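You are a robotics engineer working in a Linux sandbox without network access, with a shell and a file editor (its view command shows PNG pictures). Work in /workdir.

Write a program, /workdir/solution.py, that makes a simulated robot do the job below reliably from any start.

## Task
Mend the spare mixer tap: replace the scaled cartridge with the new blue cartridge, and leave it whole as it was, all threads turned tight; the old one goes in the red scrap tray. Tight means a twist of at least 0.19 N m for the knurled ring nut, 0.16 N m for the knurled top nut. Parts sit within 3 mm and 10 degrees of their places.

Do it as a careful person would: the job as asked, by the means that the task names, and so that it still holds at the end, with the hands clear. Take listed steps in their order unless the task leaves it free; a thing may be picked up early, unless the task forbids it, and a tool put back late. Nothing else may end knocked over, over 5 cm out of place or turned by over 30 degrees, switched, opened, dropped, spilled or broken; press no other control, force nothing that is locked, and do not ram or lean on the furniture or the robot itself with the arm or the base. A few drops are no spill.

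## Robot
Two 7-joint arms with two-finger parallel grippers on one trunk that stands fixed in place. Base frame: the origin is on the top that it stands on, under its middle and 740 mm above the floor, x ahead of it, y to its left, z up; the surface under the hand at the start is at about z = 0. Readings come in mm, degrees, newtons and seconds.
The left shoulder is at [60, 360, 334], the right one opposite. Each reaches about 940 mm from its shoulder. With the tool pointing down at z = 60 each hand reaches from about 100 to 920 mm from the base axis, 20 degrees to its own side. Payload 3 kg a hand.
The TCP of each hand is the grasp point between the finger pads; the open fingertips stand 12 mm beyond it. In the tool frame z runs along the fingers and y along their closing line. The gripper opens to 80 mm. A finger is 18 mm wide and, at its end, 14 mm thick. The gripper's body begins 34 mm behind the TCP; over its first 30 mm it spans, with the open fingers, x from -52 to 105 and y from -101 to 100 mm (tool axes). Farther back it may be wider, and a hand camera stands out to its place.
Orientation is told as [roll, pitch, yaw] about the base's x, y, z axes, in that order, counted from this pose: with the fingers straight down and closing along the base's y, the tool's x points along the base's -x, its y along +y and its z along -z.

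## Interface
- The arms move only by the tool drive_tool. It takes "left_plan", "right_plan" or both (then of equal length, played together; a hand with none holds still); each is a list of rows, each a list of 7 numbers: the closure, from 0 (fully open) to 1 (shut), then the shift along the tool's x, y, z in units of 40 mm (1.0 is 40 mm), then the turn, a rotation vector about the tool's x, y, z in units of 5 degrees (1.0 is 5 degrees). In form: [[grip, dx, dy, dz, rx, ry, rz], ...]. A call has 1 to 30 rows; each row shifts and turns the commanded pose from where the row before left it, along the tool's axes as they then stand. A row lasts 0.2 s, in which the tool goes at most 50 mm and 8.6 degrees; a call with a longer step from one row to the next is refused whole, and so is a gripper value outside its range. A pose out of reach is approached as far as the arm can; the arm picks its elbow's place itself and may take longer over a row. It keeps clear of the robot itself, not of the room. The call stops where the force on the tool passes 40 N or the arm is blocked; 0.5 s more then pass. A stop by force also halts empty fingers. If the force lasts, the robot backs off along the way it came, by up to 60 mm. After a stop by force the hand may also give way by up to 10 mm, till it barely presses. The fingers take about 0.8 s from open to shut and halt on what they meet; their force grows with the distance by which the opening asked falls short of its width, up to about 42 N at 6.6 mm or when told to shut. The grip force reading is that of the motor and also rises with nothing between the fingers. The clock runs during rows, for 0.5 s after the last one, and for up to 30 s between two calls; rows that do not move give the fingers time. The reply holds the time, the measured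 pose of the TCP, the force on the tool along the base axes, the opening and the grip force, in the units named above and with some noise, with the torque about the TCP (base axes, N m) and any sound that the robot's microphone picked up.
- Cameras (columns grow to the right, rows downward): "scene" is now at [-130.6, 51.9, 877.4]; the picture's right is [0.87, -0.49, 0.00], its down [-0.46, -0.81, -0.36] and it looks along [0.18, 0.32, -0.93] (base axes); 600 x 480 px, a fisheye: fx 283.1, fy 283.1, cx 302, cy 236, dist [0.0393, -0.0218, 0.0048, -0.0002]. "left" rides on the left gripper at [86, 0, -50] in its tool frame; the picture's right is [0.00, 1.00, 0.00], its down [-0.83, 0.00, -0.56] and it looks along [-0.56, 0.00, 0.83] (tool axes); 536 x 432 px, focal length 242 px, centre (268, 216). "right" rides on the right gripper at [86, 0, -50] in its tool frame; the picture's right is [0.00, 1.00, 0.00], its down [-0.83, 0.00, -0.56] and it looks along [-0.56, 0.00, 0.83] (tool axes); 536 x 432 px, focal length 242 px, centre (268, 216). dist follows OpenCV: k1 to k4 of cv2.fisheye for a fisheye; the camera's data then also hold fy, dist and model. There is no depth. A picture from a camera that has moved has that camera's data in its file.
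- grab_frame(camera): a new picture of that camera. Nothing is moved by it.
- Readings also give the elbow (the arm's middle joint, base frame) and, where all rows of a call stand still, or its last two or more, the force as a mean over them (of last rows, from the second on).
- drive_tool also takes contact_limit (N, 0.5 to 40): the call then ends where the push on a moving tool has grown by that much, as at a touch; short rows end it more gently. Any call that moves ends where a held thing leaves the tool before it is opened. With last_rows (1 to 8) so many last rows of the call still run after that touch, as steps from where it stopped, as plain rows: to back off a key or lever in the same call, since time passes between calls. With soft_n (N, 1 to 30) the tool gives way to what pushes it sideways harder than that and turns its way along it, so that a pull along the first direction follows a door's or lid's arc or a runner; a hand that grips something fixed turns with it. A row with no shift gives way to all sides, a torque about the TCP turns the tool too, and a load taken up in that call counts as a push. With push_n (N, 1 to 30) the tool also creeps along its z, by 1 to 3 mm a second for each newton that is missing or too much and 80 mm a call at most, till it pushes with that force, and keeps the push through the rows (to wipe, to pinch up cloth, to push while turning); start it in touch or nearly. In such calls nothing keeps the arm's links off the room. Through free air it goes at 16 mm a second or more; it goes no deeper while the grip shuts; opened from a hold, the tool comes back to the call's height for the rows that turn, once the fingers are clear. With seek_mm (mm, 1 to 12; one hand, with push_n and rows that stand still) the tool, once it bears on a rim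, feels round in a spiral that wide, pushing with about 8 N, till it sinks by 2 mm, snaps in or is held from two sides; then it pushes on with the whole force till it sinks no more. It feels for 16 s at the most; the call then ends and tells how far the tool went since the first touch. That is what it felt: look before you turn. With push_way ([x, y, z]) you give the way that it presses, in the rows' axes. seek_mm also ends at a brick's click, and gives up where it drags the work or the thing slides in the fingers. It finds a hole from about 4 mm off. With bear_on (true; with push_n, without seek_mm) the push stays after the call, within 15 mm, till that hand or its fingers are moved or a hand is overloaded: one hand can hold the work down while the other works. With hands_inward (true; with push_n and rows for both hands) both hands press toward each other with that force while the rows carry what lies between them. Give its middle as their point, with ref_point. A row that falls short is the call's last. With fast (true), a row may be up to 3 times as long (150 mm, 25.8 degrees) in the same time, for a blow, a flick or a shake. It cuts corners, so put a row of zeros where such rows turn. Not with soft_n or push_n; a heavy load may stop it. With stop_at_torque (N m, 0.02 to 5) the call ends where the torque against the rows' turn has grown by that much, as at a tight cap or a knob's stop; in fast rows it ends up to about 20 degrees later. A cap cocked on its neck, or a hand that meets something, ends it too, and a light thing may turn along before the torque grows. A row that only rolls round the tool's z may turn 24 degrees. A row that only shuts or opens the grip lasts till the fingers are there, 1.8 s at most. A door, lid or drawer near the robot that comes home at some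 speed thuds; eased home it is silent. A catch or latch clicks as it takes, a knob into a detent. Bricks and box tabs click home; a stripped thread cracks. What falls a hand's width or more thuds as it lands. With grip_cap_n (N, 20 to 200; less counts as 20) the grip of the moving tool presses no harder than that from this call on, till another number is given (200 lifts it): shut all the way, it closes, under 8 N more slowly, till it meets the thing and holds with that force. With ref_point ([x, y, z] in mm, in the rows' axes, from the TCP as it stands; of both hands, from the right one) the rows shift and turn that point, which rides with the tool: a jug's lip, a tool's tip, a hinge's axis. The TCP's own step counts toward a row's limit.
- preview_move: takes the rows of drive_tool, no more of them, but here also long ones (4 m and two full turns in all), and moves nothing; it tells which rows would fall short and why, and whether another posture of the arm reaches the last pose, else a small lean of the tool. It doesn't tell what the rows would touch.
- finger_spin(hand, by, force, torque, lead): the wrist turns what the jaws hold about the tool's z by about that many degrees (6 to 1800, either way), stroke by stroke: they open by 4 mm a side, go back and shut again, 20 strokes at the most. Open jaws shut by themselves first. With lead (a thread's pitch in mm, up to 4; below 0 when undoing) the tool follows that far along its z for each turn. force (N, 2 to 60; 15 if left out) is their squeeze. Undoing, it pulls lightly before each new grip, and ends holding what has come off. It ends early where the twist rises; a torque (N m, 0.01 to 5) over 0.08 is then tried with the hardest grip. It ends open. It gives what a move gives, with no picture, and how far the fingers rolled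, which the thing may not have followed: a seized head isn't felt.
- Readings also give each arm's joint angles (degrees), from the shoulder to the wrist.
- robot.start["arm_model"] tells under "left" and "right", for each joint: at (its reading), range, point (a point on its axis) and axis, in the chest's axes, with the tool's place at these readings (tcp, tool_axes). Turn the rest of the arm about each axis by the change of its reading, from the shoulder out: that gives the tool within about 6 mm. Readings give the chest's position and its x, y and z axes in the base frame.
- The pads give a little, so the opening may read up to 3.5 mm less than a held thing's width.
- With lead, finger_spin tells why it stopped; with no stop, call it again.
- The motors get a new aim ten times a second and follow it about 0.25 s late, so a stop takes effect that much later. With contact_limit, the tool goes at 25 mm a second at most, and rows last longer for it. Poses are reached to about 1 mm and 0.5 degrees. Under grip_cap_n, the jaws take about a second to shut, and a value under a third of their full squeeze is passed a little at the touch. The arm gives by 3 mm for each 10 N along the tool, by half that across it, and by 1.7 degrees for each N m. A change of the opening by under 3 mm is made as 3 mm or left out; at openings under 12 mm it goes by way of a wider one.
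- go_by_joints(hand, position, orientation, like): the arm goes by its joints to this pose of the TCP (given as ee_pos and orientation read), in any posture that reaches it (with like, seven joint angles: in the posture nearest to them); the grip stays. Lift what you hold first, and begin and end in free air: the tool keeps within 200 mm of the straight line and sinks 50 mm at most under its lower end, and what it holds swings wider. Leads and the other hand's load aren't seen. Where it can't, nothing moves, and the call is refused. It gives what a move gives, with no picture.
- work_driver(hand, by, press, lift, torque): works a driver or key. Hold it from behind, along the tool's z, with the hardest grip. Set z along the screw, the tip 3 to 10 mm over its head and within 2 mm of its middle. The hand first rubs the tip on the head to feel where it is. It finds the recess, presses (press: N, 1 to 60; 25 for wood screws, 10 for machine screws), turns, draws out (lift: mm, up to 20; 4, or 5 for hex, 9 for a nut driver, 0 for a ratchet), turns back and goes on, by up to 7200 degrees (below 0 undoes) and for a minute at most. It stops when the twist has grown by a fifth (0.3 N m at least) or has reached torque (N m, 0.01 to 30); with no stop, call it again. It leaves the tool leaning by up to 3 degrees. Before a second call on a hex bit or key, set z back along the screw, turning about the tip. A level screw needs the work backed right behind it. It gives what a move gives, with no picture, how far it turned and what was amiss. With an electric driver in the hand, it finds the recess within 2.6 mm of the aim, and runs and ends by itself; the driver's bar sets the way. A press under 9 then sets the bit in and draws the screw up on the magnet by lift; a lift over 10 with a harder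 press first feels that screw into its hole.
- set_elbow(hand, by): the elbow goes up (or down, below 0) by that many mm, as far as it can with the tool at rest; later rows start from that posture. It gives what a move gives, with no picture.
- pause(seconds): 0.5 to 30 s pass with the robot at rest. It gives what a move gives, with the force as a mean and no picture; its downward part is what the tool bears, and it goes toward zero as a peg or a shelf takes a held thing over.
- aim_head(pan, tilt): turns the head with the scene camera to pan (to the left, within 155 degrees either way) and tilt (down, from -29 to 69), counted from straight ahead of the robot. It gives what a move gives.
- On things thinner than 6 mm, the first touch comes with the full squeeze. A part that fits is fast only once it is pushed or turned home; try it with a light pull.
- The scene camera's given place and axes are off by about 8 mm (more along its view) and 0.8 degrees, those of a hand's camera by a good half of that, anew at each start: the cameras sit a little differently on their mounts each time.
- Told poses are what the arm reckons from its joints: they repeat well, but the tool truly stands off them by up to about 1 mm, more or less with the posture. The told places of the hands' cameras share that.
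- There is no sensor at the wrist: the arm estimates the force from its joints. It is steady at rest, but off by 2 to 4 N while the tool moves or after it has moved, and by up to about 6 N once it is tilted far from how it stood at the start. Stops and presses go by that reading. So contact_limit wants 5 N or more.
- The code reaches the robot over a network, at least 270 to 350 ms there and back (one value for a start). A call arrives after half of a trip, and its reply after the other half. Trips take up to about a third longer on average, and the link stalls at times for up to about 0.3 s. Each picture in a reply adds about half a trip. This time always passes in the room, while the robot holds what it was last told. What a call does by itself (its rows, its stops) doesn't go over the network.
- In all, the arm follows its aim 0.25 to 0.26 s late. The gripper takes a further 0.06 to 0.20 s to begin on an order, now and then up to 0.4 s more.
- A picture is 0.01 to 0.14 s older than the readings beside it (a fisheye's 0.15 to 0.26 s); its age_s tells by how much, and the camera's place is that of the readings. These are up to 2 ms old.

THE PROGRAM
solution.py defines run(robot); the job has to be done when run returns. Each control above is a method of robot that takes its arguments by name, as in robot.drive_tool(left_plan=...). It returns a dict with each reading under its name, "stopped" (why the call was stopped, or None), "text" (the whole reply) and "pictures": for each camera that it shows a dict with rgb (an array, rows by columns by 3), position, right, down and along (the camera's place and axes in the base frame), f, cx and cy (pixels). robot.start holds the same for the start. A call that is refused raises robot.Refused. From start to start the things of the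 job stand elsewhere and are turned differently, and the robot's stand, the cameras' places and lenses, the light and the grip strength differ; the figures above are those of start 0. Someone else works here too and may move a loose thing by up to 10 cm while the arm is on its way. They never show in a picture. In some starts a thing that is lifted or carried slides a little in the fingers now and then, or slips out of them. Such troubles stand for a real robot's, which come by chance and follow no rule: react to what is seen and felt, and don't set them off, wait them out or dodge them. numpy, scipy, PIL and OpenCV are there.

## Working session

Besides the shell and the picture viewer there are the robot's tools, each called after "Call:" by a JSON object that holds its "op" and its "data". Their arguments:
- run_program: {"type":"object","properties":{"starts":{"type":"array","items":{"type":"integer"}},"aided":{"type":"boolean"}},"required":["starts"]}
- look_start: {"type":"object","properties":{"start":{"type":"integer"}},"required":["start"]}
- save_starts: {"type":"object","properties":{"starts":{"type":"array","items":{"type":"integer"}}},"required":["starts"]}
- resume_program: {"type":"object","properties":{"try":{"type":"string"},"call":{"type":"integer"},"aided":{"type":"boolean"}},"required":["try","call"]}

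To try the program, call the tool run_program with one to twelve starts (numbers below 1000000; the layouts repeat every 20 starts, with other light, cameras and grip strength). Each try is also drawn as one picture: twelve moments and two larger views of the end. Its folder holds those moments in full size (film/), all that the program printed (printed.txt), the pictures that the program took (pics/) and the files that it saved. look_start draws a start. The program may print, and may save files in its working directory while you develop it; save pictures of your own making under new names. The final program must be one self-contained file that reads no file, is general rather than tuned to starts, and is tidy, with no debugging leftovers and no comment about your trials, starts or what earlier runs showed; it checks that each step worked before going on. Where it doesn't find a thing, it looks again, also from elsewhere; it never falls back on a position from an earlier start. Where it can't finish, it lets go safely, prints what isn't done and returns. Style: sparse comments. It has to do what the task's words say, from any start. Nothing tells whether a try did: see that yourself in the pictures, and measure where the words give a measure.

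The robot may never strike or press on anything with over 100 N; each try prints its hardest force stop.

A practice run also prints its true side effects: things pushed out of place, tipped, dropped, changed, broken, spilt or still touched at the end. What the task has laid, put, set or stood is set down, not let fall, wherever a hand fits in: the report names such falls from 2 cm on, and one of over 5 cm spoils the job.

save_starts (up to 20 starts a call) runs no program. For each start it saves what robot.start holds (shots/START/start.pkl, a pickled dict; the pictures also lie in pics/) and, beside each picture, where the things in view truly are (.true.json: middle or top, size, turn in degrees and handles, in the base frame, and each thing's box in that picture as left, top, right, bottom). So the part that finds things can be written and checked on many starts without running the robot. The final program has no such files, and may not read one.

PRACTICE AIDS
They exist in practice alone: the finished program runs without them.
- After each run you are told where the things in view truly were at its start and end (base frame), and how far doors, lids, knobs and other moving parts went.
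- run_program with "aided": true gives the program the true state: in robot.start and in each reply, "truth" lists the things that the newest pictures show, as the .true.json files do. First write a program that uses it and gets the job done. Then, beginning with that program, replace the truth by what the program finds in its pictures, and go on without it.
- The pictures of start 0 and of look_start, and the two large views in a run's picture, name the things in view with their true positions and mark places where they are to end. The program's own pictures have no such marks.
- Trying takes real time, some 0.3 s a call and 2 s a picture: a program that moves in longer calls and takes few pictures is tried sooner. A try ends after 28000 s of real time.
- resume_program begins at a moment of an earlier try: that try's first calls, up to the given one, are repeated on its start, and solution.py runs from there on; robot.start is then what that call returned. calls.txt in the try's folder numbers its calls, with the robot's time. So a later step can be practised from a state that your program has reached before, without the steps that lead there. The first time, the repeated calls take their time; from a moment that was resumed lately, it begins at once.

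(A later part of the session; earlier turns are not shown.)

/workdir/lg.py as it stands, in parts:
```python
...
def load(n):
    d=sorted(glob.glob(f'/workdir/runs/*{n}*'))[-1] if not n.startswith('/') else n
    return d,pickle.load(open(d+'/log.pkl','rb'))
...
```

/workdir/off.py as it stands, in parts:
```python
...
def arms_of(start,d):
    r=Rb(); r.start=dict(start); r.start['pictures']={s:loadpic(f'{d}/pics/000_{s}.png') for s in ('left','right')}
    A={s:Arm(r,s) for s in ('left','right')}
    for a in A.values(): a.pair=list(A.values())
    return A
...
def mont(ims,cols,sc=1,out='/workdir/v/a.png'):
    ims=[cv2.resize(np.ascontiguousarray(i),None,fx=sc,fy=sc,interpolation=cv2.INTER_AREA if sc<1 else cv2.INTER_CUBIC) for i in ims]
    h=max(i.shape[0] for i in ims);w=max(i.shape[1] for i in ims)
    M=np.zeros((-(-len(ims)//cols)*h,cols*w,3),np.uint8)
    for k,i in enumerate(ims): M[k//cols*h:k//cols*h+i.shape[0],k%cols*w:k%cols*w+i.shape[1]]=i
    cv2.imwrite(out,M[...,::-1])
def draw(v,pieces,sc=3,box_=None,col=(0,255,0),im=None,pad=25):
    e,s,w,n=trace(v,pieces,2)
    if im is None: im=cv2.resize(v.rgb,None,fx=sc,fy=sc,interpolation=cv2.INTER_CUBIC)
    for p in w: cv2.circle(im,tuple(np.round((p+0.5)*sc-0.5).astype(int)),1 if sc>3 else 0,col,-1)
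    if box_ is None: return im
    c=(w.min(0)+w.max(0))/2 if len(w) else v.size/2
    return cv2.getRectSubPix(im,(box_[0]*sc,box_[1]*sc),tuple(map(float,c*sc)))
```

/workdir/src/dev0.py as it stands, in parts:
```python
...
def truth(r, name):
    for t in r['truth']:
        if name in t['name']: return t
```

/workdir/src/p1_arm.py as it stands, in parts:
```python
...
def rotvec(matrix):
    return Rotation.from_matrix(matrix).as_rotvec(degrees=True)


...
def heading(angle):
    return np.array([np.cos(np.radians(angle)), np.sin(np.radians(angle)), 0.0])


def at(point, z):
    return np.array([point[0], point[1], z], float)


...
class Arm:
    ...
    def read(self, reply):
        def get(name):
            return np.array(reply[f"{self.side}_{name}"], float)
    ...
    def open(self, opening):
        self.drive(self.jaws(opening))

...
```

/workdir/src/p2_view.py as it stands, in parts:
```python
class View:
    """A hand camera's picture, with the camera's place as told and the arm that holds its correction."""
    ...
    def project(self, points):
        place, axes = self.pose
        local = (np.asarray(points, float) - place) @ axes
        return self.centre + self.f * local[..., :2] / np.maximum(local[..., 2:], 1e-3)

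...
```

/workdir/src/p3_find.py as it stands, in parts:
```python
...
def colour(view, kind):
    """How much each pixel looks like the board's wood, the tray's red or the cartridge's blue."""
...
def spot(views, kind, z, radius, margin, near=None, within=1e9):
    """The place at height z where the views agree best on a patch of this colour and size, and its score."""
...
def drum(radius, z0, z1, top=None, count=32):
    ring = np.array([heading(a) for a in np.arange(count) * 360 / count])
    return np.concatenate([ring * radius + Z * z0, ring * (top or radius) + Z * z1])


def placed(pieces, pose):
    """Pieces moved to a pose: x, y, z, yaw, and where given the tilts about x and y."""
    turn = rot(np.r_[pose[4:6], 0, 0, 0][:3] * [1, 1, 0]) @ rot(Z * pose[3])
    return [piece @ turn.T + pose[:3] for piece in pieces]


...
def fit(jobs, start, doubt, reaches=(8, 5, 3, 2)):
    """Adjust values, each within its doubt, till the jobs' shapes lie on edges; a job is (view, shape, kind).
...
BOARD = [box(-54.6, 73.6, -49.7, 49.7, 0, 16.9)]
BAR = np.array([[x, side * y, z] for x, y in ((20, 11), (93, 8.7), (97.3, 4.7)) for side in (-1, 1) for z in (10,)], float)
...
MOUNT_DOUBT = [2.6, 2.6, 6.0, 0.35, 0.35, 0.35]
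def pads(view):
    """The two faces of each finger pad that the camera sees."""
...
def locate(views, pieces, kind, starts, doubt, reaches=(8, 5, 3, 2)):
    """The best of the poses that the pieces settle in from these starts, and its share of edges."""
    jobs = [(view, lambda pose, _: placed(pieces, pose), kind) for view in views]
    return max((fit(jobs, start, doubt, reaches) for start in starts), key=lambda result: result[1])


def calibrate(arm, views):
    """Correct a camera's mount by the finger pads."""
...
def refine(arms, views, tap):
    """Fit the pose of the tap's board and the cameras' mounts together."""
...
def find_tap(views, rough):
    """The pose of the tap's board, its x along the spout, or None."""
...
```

```bash
cd /workdir && cat b.sh mk.sh; cat src/dev1.py; cat off.py; cat hm.py; ls runs | tail -30; du -sh runs
```

```text
#!/bin/bash
cd /workdir; ./mk.sh $(cd src; ls p[0-9]*.py) "$@"
#!/bin/bash
cd /workdir/src; cat "$@" > ../solution.py; python3 -m py_compile ../solution.py && wc -l ../solution.py


import pickle, sys, traceback
np.set_printoptions(suppress=True, precision=2, linewidth=200)
NAMES = ('blue cartridge', 'lever', 'dome', 'top nut', 'ring nut', 'scaled', 'red scrap tray', 'old cartridge')
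class Rec:
    def __init__(s, robot):
        s.r, s.start, s.Refused, s.log = robot, robot.start, robot.Refused, []
    def __getattr__(s, name):
        fn = getattr(s.r, name)
        def call(**kw):
            f, st = sys._getframe(1), []
            while f and f.f_code.co_name != 'run':
                n = f.f_code.co_name
                if 'part' in f.f_locals and hasattr(f.f_locals['part'], 'name'): n += ':' + f.f_locals['part'].name
                st.append(n); f = f.f_back
            e = dict(call=name, kw=kw, stack=st[::-1]); s.log.append(e)
            r = fn(**kw)
            e['reply'] = {k: v for k, v in r.items() if k != 'pictures'}
            if name == 'grab_frame':
                p = dict(r['pictures'][kw['camera']]); p['rgb'] = cv2.imencode('.png', np.asarray(p['rgb']))[1]; e['pic'] = p
                e['mount'] = JOB[0].arms[kw['camera'] == 'right'].mount.copy()
            return r
        return call
JOB = []
_init, _run = Mender.__init__, run
def _new(self, robot):
    JOB.append(self); _init(self, robot)
Mender.__init__ = _new
def run(robot):
    rec = Rec(robot)
    try:
        _run(rec)
    except Exception:
        print(traceback.format_exc()[-900:])
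    j = JOB[0]
    pickle.dump(dict(log=rec.log, start={k: v for k, v in robot.start.items() if k != 'pictures'},
                     state={k: getattr(j, k, None) for k in ('tap', 'axis', 'tray')}, heights=j.bench.heights(1)), open('log.pkl', 'wb'))
"""offline helpers"""
import pickle,glob,json,sys,time,os
import numpy as np,cv2
exec(''.join(open(f).read() for f in sorted(glob.glob('/workdir/src/p[0-9]*.py'))))
def loadpic(f):
    j=json.load(open(f[:-4]+'.json')); j['rgb']=cv2.imread(f)[...,::-1].copy(); return j
class Rb: pass
def arms_of(start,d):
    r=Rb(); r.start=dict(start); r.start['pictures']={s:loadpic(f'{d}/pics/000_{s}.png') for s in ('left','right')}
    A={s:Arm(r,s) for s in ('left','right')}
    for a in A.values(): a.pair=list(A.values())
    return A
def survey(d):
    D=pickle.load(open(d+'/data.pkl','rb')); A=arms_of(D['start'],d); V=[]
    for s in D['shots']:
        [a.read(s['reply']) for a in A.values()]; v=View(s['pic'],A[s['side']]); v.tag=s['tag']; v.reply=s['reply']; V.append(v)
    return A,V,D['truth']
SURV=sorted(glob.glob('/workdir/runs/019_*')+glob.glob('/workdir/runs/020_*'))
def mont(ims,cols,sc=1,out='/workdir/v/a.png'):
    ims=[cv2.resize(np.ascontiguousarray(i),None,fx=sc,fy=sc,interpolation=cv2.INTER_AREA if sc<1 else cv2.INTER_CUBIC) for i in ims]
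    h=max(i.shape[0] for i in ims);w=max(i.shape[1] for i in ims)
    M=np.zeros((-(-len(ims)//cols)*h,cols*w,3),np.uint8)
    for k,i in enumerate(ims): M[k//cols*h:k//cols*h+i.shape[0],k%cols*w:k%cols*w+i.shape[1]]=i
    cv2.imwrite(out,M[...,::-1])
def draw(v,pieces,sc=3,box_=None,col=(0,255,0),im=None,pad=25):
    e,s,w,n=trace(v,pieces,2)
    if im is None: im=cv2.resize(v.rgb,None,fx=sc,fy=sc,interpolation=cv2.INTER_CUBIC)
    for p in w: cv2.circle(im,tuple(np.round((p+0.5)*sc-0.5).astype(int)),1 if sc>3 else 0,col,-1)
    if box_ is None: return im
    c=(w.min(0)+w.max(0))/2 if len(w) else v.size/2
    return cv2.getRectSubPix(im,(box_[0]*sc,box_[1]*sc),tuple(map(float,c*sc)))
from off import *
import lg
ims=[]
for n in sys.argv[1:]:
    d,D=lg.load(n); H=D['heights']; im=cv2.applyColorMap(np.clip(H*255/200,0,255).astype(np.uint8),cv2.COLORMAP_TURBO)[...,::-1].copy(); im[H==0]=255
    ims.append(im[::-1,::-1][15:,20:-30])
mont(ims,min(4,len(ims)),3 if len(ims)<3 else 1.7)
013_start1
014_start1
015_start0
015_start13
015_start2
015_start3
015_start7
015_start8
016_start2
017_start2
019_start33
020_start20
020_start22
020_start23
020_start27
020_start28
020_start30
020_start31
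020_start36
020_start38
021_start1
022_start1
023_start1
024_start1
025_start40
025_start42
025_start43
025_start47
025_start51
025_start58
620M	runs
```

```bash
cd /workdir && python3 lg.py 025_start47 0 60 | cut -c1-200 | tail -32; ls runs/025_start47 runs/025_start47/pics | head -50
```

```text
0 3s r survey/station/swing [ 483.2 -286.8  400.5] y10 w79.9 F[0 2 1] T0.25 
1 LOOK survey/station/look new[384 281  36]y162t0 lev[282 385 125]y-90t0 dome[282 345 103]y-90t0 nut[282 345 141]y-90t0 tray[208 570  13]y87t0
2 7s l survey/station/swing [388.5  83.3 399.5] y-40 w79.9 F[0 0 1] T0.03 
3 LOOK survey/station/look new[384 281  36]y162t0 lev[282 385 125]y-90t0 dome[282 345 103]y-90t0 nut[282 345 141]y-90t0
4 10s l survey/station/swing [490.  360.1 400.1] y0 w79.9 F[1 0 0] T-0.13 
5 LOOK survey/station/look new[384 281  36]y162t0 lev[282 385 125]y-90t0 dome[282 345 103]y-90t0 nut[282 345 141]y-90t0
6 13s l survey/station/swing [413.1 606.6 399.8] y35 w79.9 F[-1  0  0] T0.02 
7 LOOK survey/station/look new[384 281  36]y162t0 lev[282 385 125]y-90t0 dome[282 345 103]y-90t0 nut[282 345 141]y-90t0 tray[208 570  13]y87t0
8 16s l survey/station/swing [206.9 763.6 399.3] y70 w79.9 F[-1  0  0] T0.06 
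9 LOOK survey/station/look new[384 281  36]y162t0 lev[282 385 125]y-90t0 dome[282 345 103]y-90t0 nut[282 345 141]y-90t0 tray[208 570  13]y87t0
10 21s l survey/park_left/swing [-238.   787.   379.2] y125 w79.9 F[0 0 1] T-0.06 
11 23s l survey/park_left/take_posture [-408.6  752.7  257.8] y140 w79.9 F[1 1 0] T-0.08 
12 25s r survey/station/swing [398.3 -95.7 399.9] y38 w79.9 F[0 0 1] T-0.02 
13 LOOK survey/station/look new[384 281  36]y162t0 lev[282 385 125]y-90t0 dome[282 345 103]y-90t0 nut[282 345 141]y-90t0
14 28s r survey/station/swing [234.9  32.5 400.2] y66 w79.9 F[0 0 0] T0.04 
15 LOOK survey/station/look new[384 281  36]y162t0 lev[282 385 125]y-90t0 dome[282 345 103]y-90t0 nut[282 345 141]y-90t0
16 32s r survey/swing [346.9  48.8 300.7] y-13 w79.9 F[0 1 0] T-0.01 
17 37s r survey/swing [285.5 331.8 230.4] y-113 w79.9 F[ 0  0 -1] T-0.03 
18 LOOK survey/look new[384 281  36]y162t0 lev[282 385 125]y-90t0 dome[282 345 103]y-90t0 nut[282 345 141]y-90t0 tray[208 570  13]y87t0
19 39s r survey/swing [285.  331.7 230.8] y162 w79.9 F[ 1  1 -1] T0.19 
20 LOOK survey/look new[384 281  36]y162t0 lev[282 385 125]y-90t0 dome[282 345 103]y-90t0 nut[282 345 141]y-90t0 tray[208 570  13]y87t0
21 42s r survey/swing [285.7 331.6 230.2] y72 w79.9 F[0 0 0] T0.02 
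22 LOOK survey/look new[384 281  36]y162t0 lev[282 385 125]y-90t0 dome[282 345 103]y-90t0 nut[282 345 141]y-90t0 tray[208 570  13]y87t0
23 44s r survey/swing [285.7 330.9 230.3] y-16 w79.9 F[-1  1 -1] T0.03 
24 LOOK survey/look new[384 281  36]y162t0 lev[282 385 125]y-90t0 dome[282 345 103]y-90t0 nut[282 345 141]y-90t0 tray[208 570  13]y87t0
runs/025_start47:
calls.txt
film
film.png
log.pkl
pics
printed.txt
solution.py

runs/025_start47/pics:
000_left.json
000_left.png
000_right.json
000_right.png
000_scene.json
000_scene.png
002_right.json
002_right.png
005_left.json
005_left.png
007_left.json
007_left.png
010_left.json
010_left.png
012_left.json
012_left.png
017_right.json
017_right.png
020_right.json
020_right.png
024_right.json
024_right.png
026_right.json
026_right.png
028_right.json
028_right.png
031_right.json
031_right.png
```

```bash
cd /workdir && cat >> off.py <<'EOF'
import lg
def views_log(n):
    """-> arms, dict(index->View), D ; views carry .stack, .truth, .mount"""
    d,D=lg.load(n); A=arms_of(D['start'],d); V={}
    for i,e in enumerate(D['log']):
        r=e.get('reply')
        if not r: continue
        if 'left_ee_pos' in r:
            for a in A.values(): a.read(r)
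        if 'pic' in e:
            p=dict(e['pic']); p['rgb']=cv2.imdecode(p['rgb'],1)
            v=View(p,A[e['kw']['camera']]); v.stack='/'.join(e['stack']); v.truth={t['name']:t for t in r.get('truth',[])}; v.mount=e['mount']; v.i=i
            V[i]=v; v.arm.mount=e['mount']
    return A,V,D
EOF
cat > t1.py <<'EOF'
from off import *
np.set_printoptions(suppress=True,precision=2)
A,V,D=views_log('025_start47')
vs=list(V.values()); print([a.mount for a in A.values()])
views,close=vs[:7],vs[7:]
rough,score=spot(views,"wood",15,58,35,at([330,100],0),300); print(rough,score)
starts = [np.r_[(rough - heading(yaw) * 9.5)[:2], 0, yaw] for yaw in range(0, 180, 20)]
pose, share = locate(close, BOARD, "wood", starts, [15, 15, 0, 20], (16, 10, 6, 3)); print(pose,share)
other = np.r_[pose[:3] + heading(pose[3]) * 19, pose[3] + 180]
print([locate(close, [BAR + Z * 117], None, [start], [1.5, 1.5, 1.5, 5], (5, 3, 2)) for start in (pose, other)])
mont([draw(v,placed(BOARD,pose),1) for v in close]+[np.repeat((colour(v,'wood')*255).astype(np.uint8)[...,None],3,2) for v in close],4,0.7)
EOF
python3 t1.py
```

```text
[array([0., 0., 0., 0., 0., 0.]), array([-4.91,  4.09, -2.48,  0.01, -0.  ,  0.04])]
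[286. 332.   0.] 0.3559747040271759
[277.11 340.69   0.    90.59] 0.1176769882440567
[(array([277.09, 340.23,  -0.74,  90.06]), 0.2991848886013031), (array([276.9 , 359.37,  -0.21, 269.48]), 0.12293026596307755)]
```

View /workdir/v/a.png

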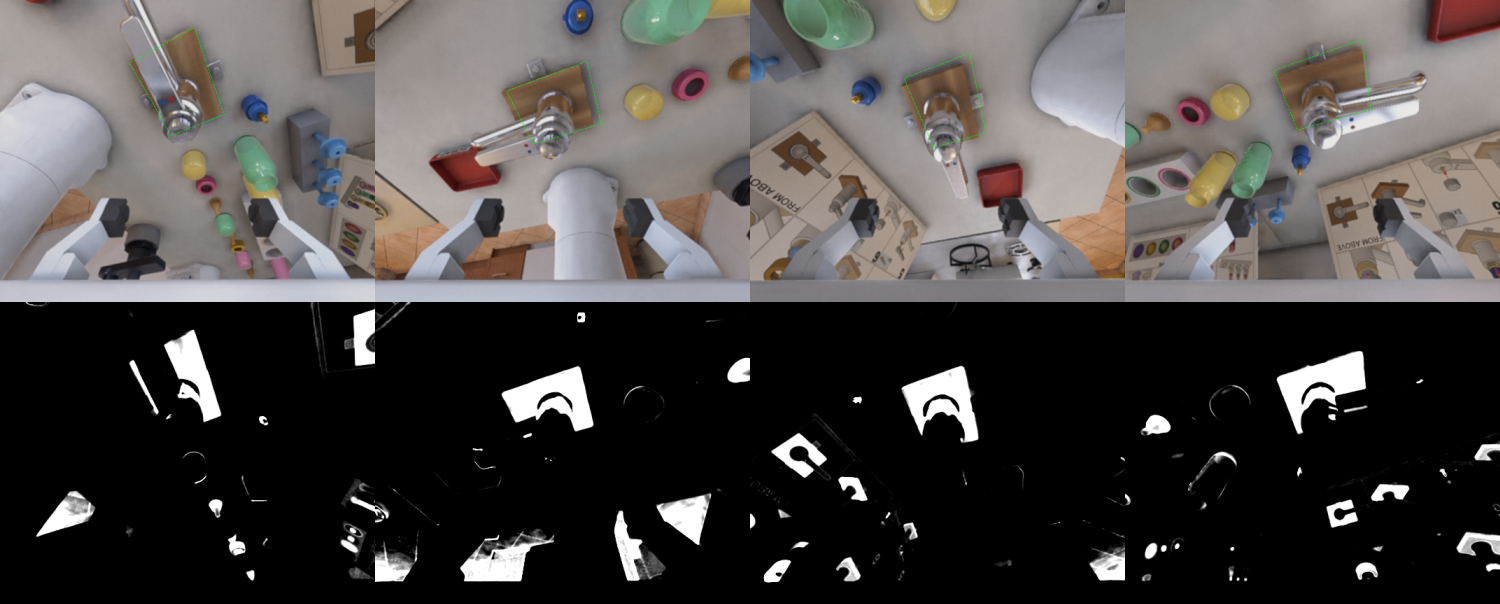

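```bash
cd /workdir && cat > t1.py <<'EOF'
from off import *
np.set_printoptions(suppress=True,precision=2)
A,V,D=views_log('025_start47')
vs=list(V.values()); 
views,close=vs[:7],vs[7:]
arm=A['right']
def shape(mount, view):
    arm.mount = mount
    return pads(view)
jobs = [(view, shape, "pad") for view in views if view.arm is arm][-3:]
starts = [[x, y, 0, 0, 0, 0] for x in (-9, -4.5, 0, 4.5, 9) for y in range(-12, 13, 4)]
res=sorted([fit(jobs[-2:], start, [3, 3, 6, 0, 0, 0], (8, 5, 3)) for start in starts],key=lambda r:-r[1])
for r in res[:12]: print(r[0][:3],round(r[1],2))
calibrate(arm,views); print(arm.mount)
ims=[]
for v in [views[0],views[-1],close[0],close[2]]:
    im=draw(v,pads(v),4); ims+= [im[270*4:350*4,110*4:200*4], im[270*4:350*4,350*4:440*4]]
mont(ims,4,1)
EOF
python3 t1.py
```

```text
[-4.93  4.08 -2.45] 0.23
[5.4  5.64 1.32] 0.23
[5.41 5.67 1.34] 0.23
[-6.92  5.6   1.37] 0.22
[-6.93  5.57  1.38] 0.21
[-6.94  6.37  0.18] 0.16
[-0.88 10.58 -3.7 ] 0.1
[-8.99 12.56 -3.14] 0.1
[10.33  2.11 -4.97] 0.1
[3.31 1.6  1.03] 0.1
[2.88 1.28 0.24] 0.09
[-0.85 -4.15 -2.57] 0.09
[-4.91  4.09 -2.48  0.01 -0.    0.04]
```

View /workdir/v/a.png

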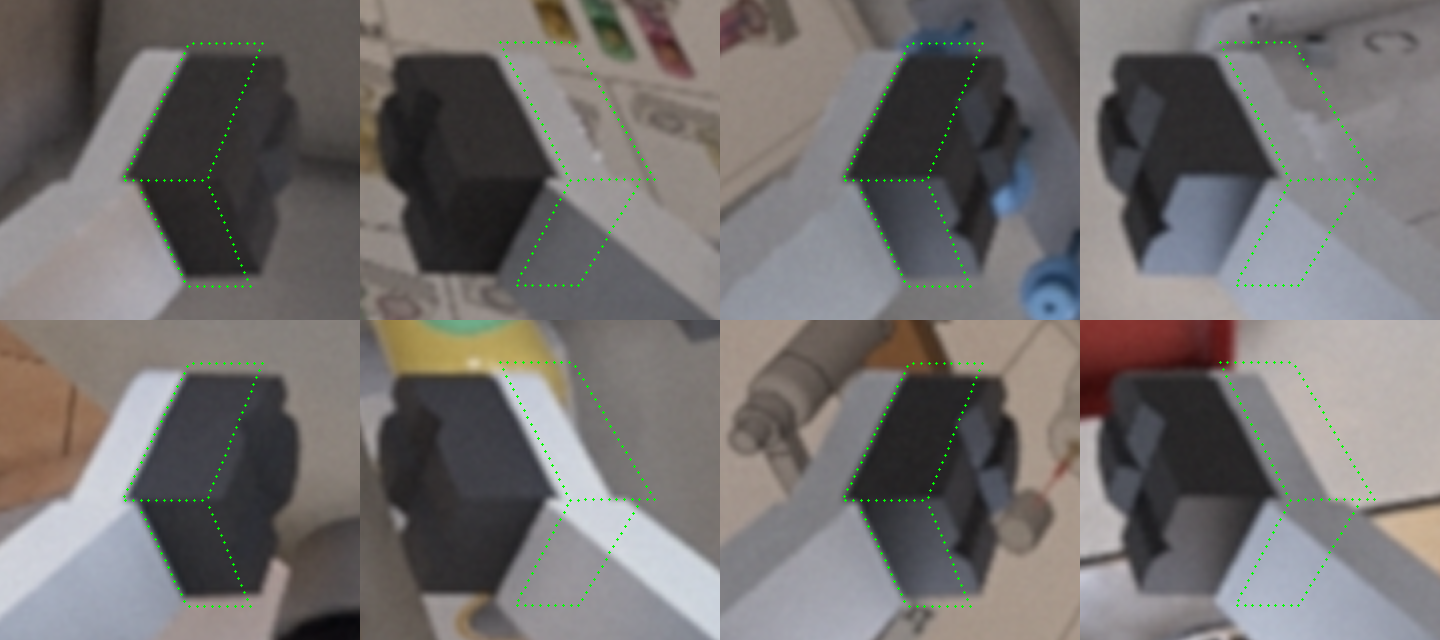

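```bash
cd /workdir && cat > t1.py <<'EOF'
from off import *
np.set_printoptions(suppress=True,precision=1,linewidth=200)
for d in sorted(glob.glob('runs/025*'))+sorted(glob.glob('runs/020*')):
    if os.path.exists(d+'/log.pkl'): st=pickle.load(open(d+'/log.pkl','rb'))['start']
    else: st=pickle.load(open(d+'/data.pkl','rb'))['start']
    A=arms_of(st,d); out=[]
    for s,a in A.items():
        p=json.load(open(f'{d}/pics/000_{s}.json'))
        ax=np.array([p['right'],p['down'],p['along']]).T
        im=cv2.imread(f'{d}/pics/000_{s}.png')
        out.append(f"{a.R.T@(np.array(p['position'])-a.p)} {rotvec(a.R.T@ax@View.AXES.T)} f{p['f']:.0f} c{p['cx']:.0f},{p['cy']:.0f} {im.shape[:2]}")
    print(d[5:],' | '.join(out))
print(p.keys())
EOF
python3 t1.py
```

```text
025_start40 [ 85.9  -0.1 -50.8] [ 0.  -0.2  0. ] f242 c268,216 (432, 536) | [ 86.8   0.1 -50.8] [ 0.  -0.3  0. ] f242 c268,216 (432, 536)
025_start42 [ 86.6   0.4 -50.7] [-0.1 -0.1 -0. ] f242 c268,216 (432, 536) | [ 85.9  -0.3 -50.8] [-0.1 -0.2 -0. ] f242 c268,216 (432, 536)
025_start43 [ 86.1   0.6 -50.7] [ 0.1 -0.3  0. ] f242 c268,216 (432, 536) | [ 86.1  -0.3 -51.1] [ 0.1 -0.3 -0. ] f242 c268,216 (432, 536)
025_start47 [ 86.9   0.1 -50.8] [-0.  -0.3 -0. ] f242 c268,216 (432, 536) | [ 85.7  -0.2 -51. ] [-0.  -0.2 -0. ] f242 c268,216 (432, 536)
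025_start51 [ 86.    0.1 -51.1] [ 0.  -0.1  0. ] f242 c268,216 (432, 536) | [ 86.2  -0.6 -51.1] [ 0.  -0.2  0.1] f242 c268,216 (432, 536)
025_start58 [ 85.9   0.6 -50.8] [-0.  -0.2 -0. ] f242 c268,216 (432, 536) | [ 85.9  -0.7 -50.9] [-0.  -0.2 -0.1] f242 c268,216 (432, 536)
020_start20 [ 86.    0.2 -51. ] [ 0.1 -0.2 -0. ] f242 c268,216 (432, 536) | [ 86.3  -0.5 -51.2] [ 0.1 -0.2 -0. ] f242 c268,216 (432, 536)
020_start22 [ 86.    0.  -50.9] [ 0.  -0.2  0. ] f242 c268,216 (432, 536) | [ 86.8  -0.1 -50.9] [-0.  -0.2 -0. ] f242 c268,216 (432, 536)
020_start23 [ 86.   -0.4 -50.7] [ 0.  -0.2  0. ] f242 c268,216 (432, 536) | [ 86.2   0.1 -50.9] [ 0.1 -0.2 -0. ] f242 c268,216 (432, 536)
020_start27 [ 86.5  -0.5 -50.8] [-0.  -0.2 -0.1] f242 c268,216 (432, 536) | [ 86.2   0.3 -51. ] [-0.  -0.2 -0.1] f242 c268,216 (432, 536)
020_start28 [ 86.5   0.7 -51.1] [-0.1 -0.3  0. ] f242 c268,216 (432, 536) | [ 85.7  -0.1 -50.9] [-0.1 -0.3 -0. ] f242 c268,216 (432, 536)
020_start30 [ 86.6   0.2 -50.7] [-0.1 -0.2  0. ] f242 c268,216 (432, 536) | [ 85.8   0.  -50.9] [-0.  -0.2 -0. ] f242 c268,216 (432, 536)
020_start31 [ 86.2  -0.5 -50.9] [-0.  -0.3 -0. ] f242 c268,216 (432, 536) | [ 86.5   0.3 -51.2] [-0.  -0.3 -0.1] f242 c268,216 (432, 536)
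020_start36 [ 85.8  -0.3 -50.6] [ 0.  -0.3 -0.1] f242 c268,216 (432, 536) | [ 86.6   0.1 -51.1] [ 0.1 -0.2 -0.1] f242 c268,216 (432, 536)
020_start38 [ 86.6   0.4 -50.8] [-0.1 -0.3  0.2] f242 c268,216 (432, 536) | [ 85.5  -0.1 -50.8] [-0.1 -0.2  0.1] f242 c268,216 (432, 536)
dict_keys(['position', 'right', 'down', 'along', 'f', 'cx', 'cy', 'age_s'])
```

```bash
cd /workdir && cat > t1.py <<'EOF'
from off import *
np.set_printoptions(suppress=True,precision=2)
for n in ['025_start47','025_start40','025_start42','025_start43','025_start51','025_start58']:
    A,V,D=views_log(n)
    vs=list(V.values()); 
    views,close=vs[:7],vs[7:11]
    for s,arm in A.items():
        def shape(mount, view):
            arm.mount = mount
            return pads(view)
        jobs = [(view, shape, "pad") for view in views if view.arm is arm][-3:]
        t=time.time()
        starts = [[x, y, z, 0, 0, 0] for x in (-9, -3, 3, 9) for y in range(-12, 13, 6) for z in (-16,-6,6,16)]
        res=sorted([fit(jobs[-2:], start, [4, 4, 8, 0, 0, 0], (8, 5, 3)) for start in starts],key=lambda r:-r[1])
        print(n,s,[(r[0][:3],round(r[1],2)) for r in res[:1]],sum(r[1]>res[0][1]-0.03 for r in res),round(time.time()-t,1))
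        arm.mount=fit(jobs,res[0][0],MOUNT_DOUBT,(4,2))[0]
    rough,score=spot(views,"wood",15,58,35,at([330,100],0),300)
    tap=find_tap(close,rough); tap=refine(list(A.values()),vs[:11],tap); print(tap,[a.mount for a in A.values()],close[0].truth['chrome dome']['centre'])
EOF
python3 t1.py
```

```text
025_start47 left [(array([ 1.44, -3.59,  1.11]), 0.51)] 2 0.9
025_start47 right [(array([ -0.86,   0.87, -10.31]), 0.56)] 5 0.9
[282.37 345.34  -0.02  89.97] [array([ 1.78, -3.4 ,  1.07,  0.11, -0.15,  0.11]), array([ -1.88,   0.27, -10.15,  -0.36,   0.45,  -0.08])] [282.0, 345.0, 103.0]
025_start40 left [(array([ 1.65, -2.15,  6.99]), 0.55)] 1 0.9
025_start40 right [(array([ 5.7 , -1.56, -2.24]), 0.58)] 3 0.9
[232.05  -5.08   0.03  89.95] [array([ 1.79, -1.92,  6.94,  0.14, -0.13, -0.08]), array([ 6.22, -1.87, -2.08, -0.19, -0.21,  0.16])] [232.0, -5.0, 103.0]
025_start42 left [(array([-1.36, -0.37, -3.19]), 0.46)] 1 0.9
025_start42 right [(array([ 0.54,  1.31, -2.84]), 0.55)] 2 0.9
[281.97 345.37   0.01  90.11] [array([-0.89, -0.62, -3.08, -0.14, -0.13,  0.29]), array([ 1.14,  0.79, -2.72, -0.28, -0.22,  0.23])] [282.0, 345.0, 103.0]
025_start43 left [(array([-7.37, -8.54, -8.66]), 0.32)] 4 0.9
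025_start43 right [(array([-3.43,  1.21, -7.54]), 0.54)] 2 0.9
[281.94  44.42   0.06  89.88] [array([ -9.23, -10.01,  -7.36,  -0.85,   0.9 ,  -0.16]), array([-3.15,  1.51, -7.78,  0.19, -0.21, -0.2 ])] [282.0, 45.0, 103.0]
025_start51 left [(array([ 1.37,  0.14, -6.81]), 0.48)] 1 0.9
025_start51 right [(array([-2.32, -2.4 ,  6.72]), 0.55)] 3 0.9
[281.93  44.09   0.08  89.9 ] [array([ 0.63,  0.66, -7.04,  0.29,  0.37,  0.06]), array([-1.57, -1.82,  6.34,  0.42, -0.34,  0.13])] [282.0, 45.0, 103.0]
025_start58 left [(array([-0.06, -1.67, -1.21]), 0.52)] 3 0.9
025_start58 right [(array([ 1.76,  1.13, -0.6 ]), 0.39)] 1 0.9
[231.47  -6.4   -0.02  89.86] [array([ 0.36, -1.5 , -1.26,  0.1 , -0.19,  0.08]), array([ 1.69,  0.47, -0.04, -0.15, -0.33, -0.62])] [232.0, -5.0, 103.0]
```

```bash
cd /workdir && python3 lg.py 025_start42 -22 0 | cut -c1-230 | grep -v prev; ls runs/025_start42/film; python3 - <<'EOF'
import sys; sys.path.insert(0,'/workdir')
import lg,numpy as np
d,D=lg.load('025_start42')
for i,e in enumerate(D['log'][-22:]):
    r=e.get('reply',{})
    if 'right_elbow' in r: print(np.round(r['right_elbow']),np.round(r['right_joint angles']))
EOF
```

```text
66 126s r unscrew:top nut/regrip:top nut/settle [281.8 345.6 149.9] y-19 w35.7 F[-1  0  0] T-0.07 
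67 127s r unscrew:top nut/regrip:top nut/shut:top nut [281.7 345.4 149.9] y-19 w22.9 F[-1 -1  0] T-0.08 
68 131s r unscrew:top nut [281.9 345.4 150.5] y-116 w22.7 F[ 1  2 -2] T-0.01 
69 133s r unscrew:top nut [281.9 345.4 150.5] y-116 w22.7 F[  1   3 -10] T-0.04 
70 139s r unscrew:top nut/regrip:top nut/settle [281.7 345.1 151.3] y-19 w35.7 F[0 0 0] T-0.13 
71 140s r unscrew:top nut/regrip:top nut/shut:top nut [281.7 345.2 151.4] y-19 w23.1 F[0 0 0] T-0.13 
72 144s r unscrew:top nut [281.5 345.3 151.8] y-115 w23.1 F[ 0 -1  0] T-0.11 
73 146s r unscrew:top nut [281.6 345.6 154.7] y-115 w23.1 F[ 1  0 -1] T-0.12 
74 147s r unscrew:top nut/feel/move [281.6 345.1 169.2] y-115 w23.1 F[ 0 -1 -1] T-0.01 
75 148s r lay_aside:top nut/clear_tap:top nut/move [281.5 345.3 166.6] y-115 w23.1 F[ 0 -1  0] T0.03 
76 150s r lay_aside:top nut/clear_tap:top nut [281.6 345.3 166.8] y-115 w23.1 F[ 0 -1  0] T0.02 
77 LOOK lay_aside:top nut/clear_tap:top nut/look new[161 576  36]y18t0 lev[282 385 123]y-90t4 dome[282 345 103]y-90t0 nut[281 345 160]y55t0 old[281 345 107]y-90t0 tray[282 585  13]y-90t0
78 152s r lay_aside:top nut/set_down:top nut/go/straighten/move [282.1 345.7 287. ] y-115 w23.1 F[-1  1  0] T-0.08 
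79 154s r lay_aside:top nut/set_down:top nut/go/straighten/take_posture [281.2 344.6 285.9] y-115 w22.9 F[-2  0  0] T-0.06 
80 160s r lay_aside:top nut/set_down:top nut/go/swing [148.1   2.4 281.9] y31 w22.9 F[ 0  0 -1] T-0.13 STOP the right upper arm leant on something, up to 38 N | hardest press of base, trunk or arm so far: 36 N | stoppe
81 162s r lay_aside:top nut/set_down:top nut/go/move [148.3   2.7 314.3] y31 w22.9 F[ 1  1 -1] T-0.18 STOP the right upper arm leant on something, up to 55 N | hardest press of base, trunk or arm so far: 36 N | stoppe
82 163s r lay_aside:top nut/set_down:top nut/go/straighten/take_posture [148.1   2.8 315. ] y31 w22.9 F[1 1 0] T-0.16 STOP the right upper arm leant on something, up to 23 N | hardest press of base, trunk or arm so far: 36 N | sto
83 164s r lay_aside:top nut/set_down:top nut/go/swing [147.8   2.4 314.4] y31 w22.9 F[1 1 0] T-0.12 STOP the right upper arm leant on something, up to 21 N | hardest press of base, trunk or arm so far: 36 N | stoppe
84 165s r lay_aside:top nut/set_down:top nut/go/move [147.6   1.6 316.3] y32 w22.9 F[1 1 1] T-0.09 STOP the right upper arm leant on something, up to 37 N | hardest press of base, trunk or arm so far: 36 N | stoppe
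85 166s r lay_aside:top nut/set_down:top nut/go/straighten/take_posture [147.6   1.8 317.6] y31 w22.9 F[1 1 1] T-0.07 STOP the right upper arm leant on something, up to 25 N | hardest press of base, trunk or arm so far: 36 N | sto
86 168s r lay_aside:top nut/set_down:top nut/go/swing [147.3   1.3 316.6] y32 w22.9 F[1 1 2] T-0.06 STOP the right upper arm leant on something, up to 28 N | hardest press of base, trunk or arm so far: 36 N | stoppe
87 170s r lay_aside:top nut/set_down:top nut/go/move [146.7  12.6 317.2] y32 w22.9 F[-1  1  0] T-0.01 STOP the right upper arm leant on something, up to 47 N | hardest press of base, trunk or arm so far: 47 N | stoppe
00_0s.png
01_14s.png
02_27s.png
03_46s.png
04_57s.png
05_69s.png
06_81s.png
07_97s.png
08_113s.png
09_139s.png
10_160s.png
11_170s.png
[145. -88. 494.] [73. 46. -0. 76.  0. 58. 92.]
[145. -88. 494.] [73. 46. -0. 76.  0. 58. 92.]
[ 235. -117.  464.] [  43.   55.   43.   75.  -38.   65. -154.]
[ 235. -117.  464.] [  43.   55.   43.   75.  -38.   65. -154.]
[146. -89. 495.] [72. 46.  0. 77.  0. 58. 92.]
[146. -89. 495.] [72. 46.  0. 77.  0. 58. 92.]
[ 235. -117.  465.] [  43.   55.   44.   75.  -39.   65. -154.]
[ 235. -118.  466.] [  43.   55.   44.   75.  -39.   65. -154.]
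[ 233. -120.  472.] [  43.   54.   44.   75.  -38.   66. -154.]
[ 233. -120.  471.] [  43.   54.   44.   75.  -38.   66. -154.]
[ 233. -120.  471.] [  43.   54.   44.   75.  -38.   66. -154.]
[ 215. -129.  505.] [  44.   48.   47.   67.  -34.   78. -157.]
[ 140. -112.  531.] [  72.   38.    1.   70.   -1.   73. -172.]
[ 131. -449.  640.] [107. -32. -30. 154. -19.  55.  60.]
[ 130. -462.  636.] [106. -34. -28. 151. -18.  61.  60.]
[ 129. -462.  637.] [106. -34. -28. 151. -18.  61.  60.]
[ 129. -462.  637.] [106. -34. -28. 151. -18.  61.  60.]
[ 128. -462.  637.] [106. -34. -27. 150. -18.  62.  60.]
[ 126. -462.  637.] [105. -34. -27. 150. -17.  62.  59.]
[ 126. -462.  637.] [105. -34. -27. 150. -17.  62.  59.]
[ 123. -448.  642.] [106. -32. -27. 149. -16.  61.  59.]
```

```bash
cd /workdir && cat > t1.py <<'EOF'
from off import *
mont([cv2.imread(f'runs/025_start42/film/{n}.png')[...,::-1] for n in ('00_0s','10_160s')],2,1)
EOF
python3 t1.py
```

```text
(no output)
```

View /workdir/v/a.png

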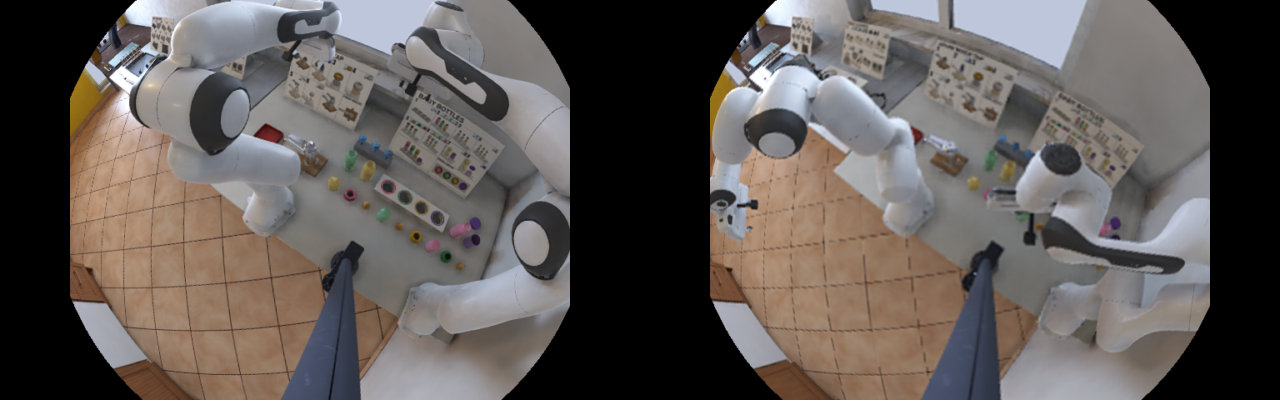

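```bash
cd /workdir
cat > t1.py <<'EOF'
from off import *
A,V,D=views_log('025_start51')
for i,v in V.items():
    if i>30: print(i,v.stack.replace('mend/','').replace('/look',''),np.round(v.tcp).astype(int),end=' ; ')
sel=[v for v in V.values() if 'pick_up' in v.stack]
mont([v.rgb[60:380,108:428] for k in (0,1,2) for v in sel[k::3]],5,1)
EOF
python3 t1.py
```

```text
77 lay_aside:top nut/clear_tap:top nut [282  44 167] ; 81 lay_aside:top nut/set_down:top nut [200 120  20] ; 84 lay_aside:top nut/set_down:top nut [200 121  15] ; 86 lay_aside:top nut/set_down:top nut [200 119  74] ; 93 lift_off:lever [282  45 132] ; 97 lay_aside:lever/clear_tap:lever [282  45 167] ; 101 lay_aside:lever/set_down:lever [160  40  21] ; 104 lay_aside:lever/set_down:lever [160  40  14] ; 106 lay_aside:lever/set_down:lever [160  40  74] ; 113 lift_off:dome [282  45 112] ; 117 lay_aside:dome/clear_tap:dome [282  45 175] ; 121 lay_aside:dome/set_down:dome [379 109  28] ; 124 lay_aside:dome/set_down:dome [379 110  23] ; 126 lay_aside:dome/set_down:dome [380 110  82] ; 155 lay_aside:ring nut/clear_tap:ring nut [282  44 167] ; 159 lay_aside:ring nut/set_down:ring nut [400  30  21] ; 162 lay_aside:ring nut/set_down:ring nut [400  30  15] ; 164 lay_aside:ring nut/set_down:ring nut [399  29  75] ; 172 lift_off:old cartridge [282  45 121] ; 176 clear_tap:old cartridge [283  44 168] ; 181 swap/bin_old/set_down:old cartridge [281 286  61] ; 184 swap/bin_old/set_down:old cartridge [281 286  54] ; 186 swap/bin_old/set_down:old cartridge [281 285 114] ; 191 swap/fetch_cartridge:new cartridge/views_of [251 230 150] ; 197 swap/fetch_cartridge:new cartridge/views_of [134 149 151] ; 202 swap/fetch_cartridge:new cartridge/pick_up:new cartridge [164 232 110] ; 205 swap/fetch_cartridge:new cartridge/pick_up:new cartridge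 [164 232  50] ; 208 swap/fetch_cartridge:new cartridge/pick_up:new cartridge [164 231  70] ; 214 swap/fit_on:new cartridge [282  45 167] ; 219 swap/fit_on:new cartridge [282  44 121] ; 222 swap/release:new cartridge [283  44 173] ; 226 pick_up:ring nut [401  31  74] ; 229 pick_up:ring nut [400  30  15] ; 232 pick_up:ring nut [400  31  34] ; 239 fit_on:ring nut [282  44 168] ; 243 fit_on:ring nut [282  44 112] ; 267 screw:ring nut/release:ring nut [282  45 173] ; 271 pick_up:dome [378 111  83] ; 275 pick_up:dome [379 111  23] ; 278 pick_up:dome [379 111  42] ; 282 fit_on:dome [283  45 174] ; 288 fit_on:dome [282  45 110] ; 291 release:dome [283  44 172] ; 295 pick_up:lever [160  39  75] ; 299 pick_up:lever [160  40  15] ; 302 pick_up:lever [160  40  35] ; 306 fit_on:lever [282  44 167] ; 311 fit_on:lever [283  45 132] ; 314 release:lever [283  45 172] ; 318 pick_up:top nut [200 120  75] ; 321 pick_up:top nut [200 120  15] ; 324 pick_up:top nut [200 120  34] ; 328 fit_on:top nut [282  45 167] ; 333 fit_on:top nut [282  44 152] ; 365 screw:top nut/release:top nut [282  44 173] ; 368 look [283  45 261] ; 
```

View /workdir/v/a.png

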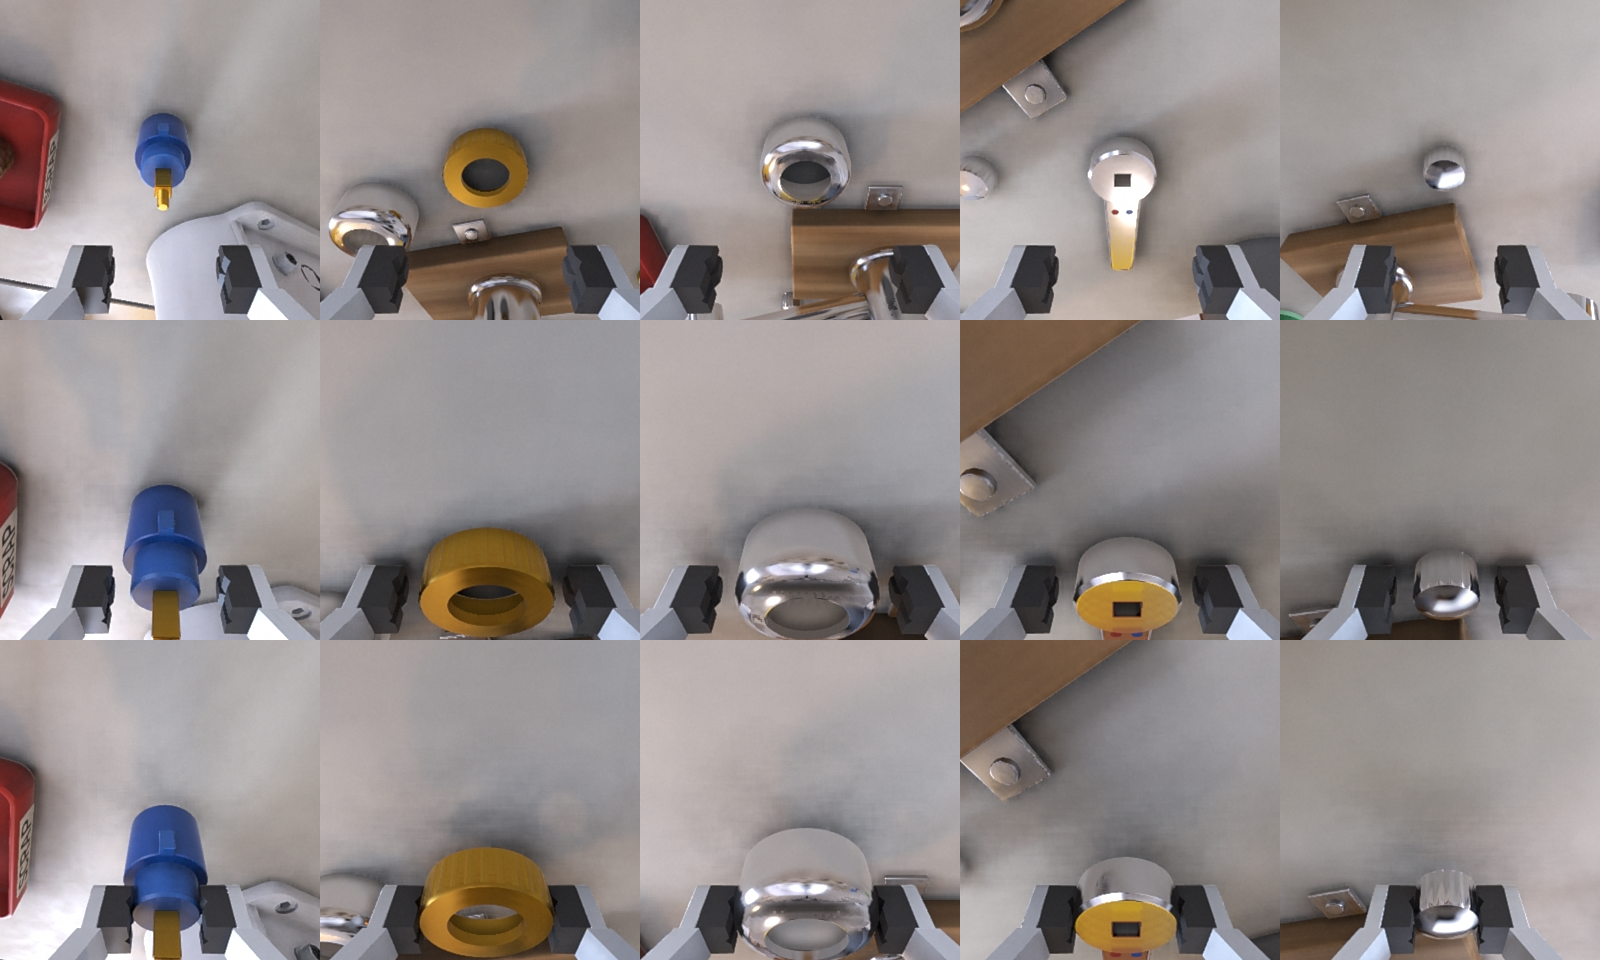

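```bash
cd /workdir && cat > t1.py <<'EOF'
from off import *
np.set_printoptions(suppress=True,precision=2)
A,V,D=views_log('025_start51')
print(V[226].truth.keys()); print([ (k,t) for k,t in V[86].truth.items() if 'top nut' in k])
M={'top nut':[(12,0),(12,12.3),(9,15)],'lever':[(19,0),(19,14),(17.3,16.3)],'dome':[(25.5,0),(25.5,15),(14,27)],'ring nut':[(23,0),(23,15),(14,15)],'old':[(17.3,0),(17.3,33),(12.5,46)]}
ims=[]
for name,i in [('top nut',318),('lever',295),('dome',271),('ring nut',226),('old',186),('top nut',321),('lever',299),('dome',275),('ring nut',229),('old',184)]:
    v=V[i]; v.arm.mount=v.mount; p=at(v.tcp,0 if name!='old' else 4)
    sc=4 if len(ims)<5 else 2
    im=cv2.resize(v.rgb,None,fx=sc,fy=sc,interpolation=cv2.INTER_CUBIC)
    for r,z in M[name]:
        for q in v.project(drum(r,z,z,count=24)+p): cv2.circle(im,tuple(np.round((q+.5)*sc-.5).astype(int)),1,(0,255,0),-1)
    c=v.project(p+Z*(10 if name!='old' else 30))
    ims.append(cv2.getRectSubPix(im,(380,400),tuple(map(float,c*sc))))
mont(ims,5,0.85)
EOF
python3 t1.py
```

```text
dict_keys(['blue cartridge', 'loose chrome lever', 'knurled ring nut', 'chrome dome', 'knurled top nut', 'scaled cartridge', 'mend scrap', 'vent tube', 'green baby bottle', 'yellow hood', 'vent stand', 'yellow baby bottle', 'tap leaflet', 'pink collar'])
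[('knurled top nut', {'name': 'knurled top nut', 'centre': [199.0, 121.0, 8.0], 'size': [24.0, 24.0, 15.0], 'yaw': 167.0, 'tilt': 0, 'foot_top_z': [0.0, 15.0]})]
```

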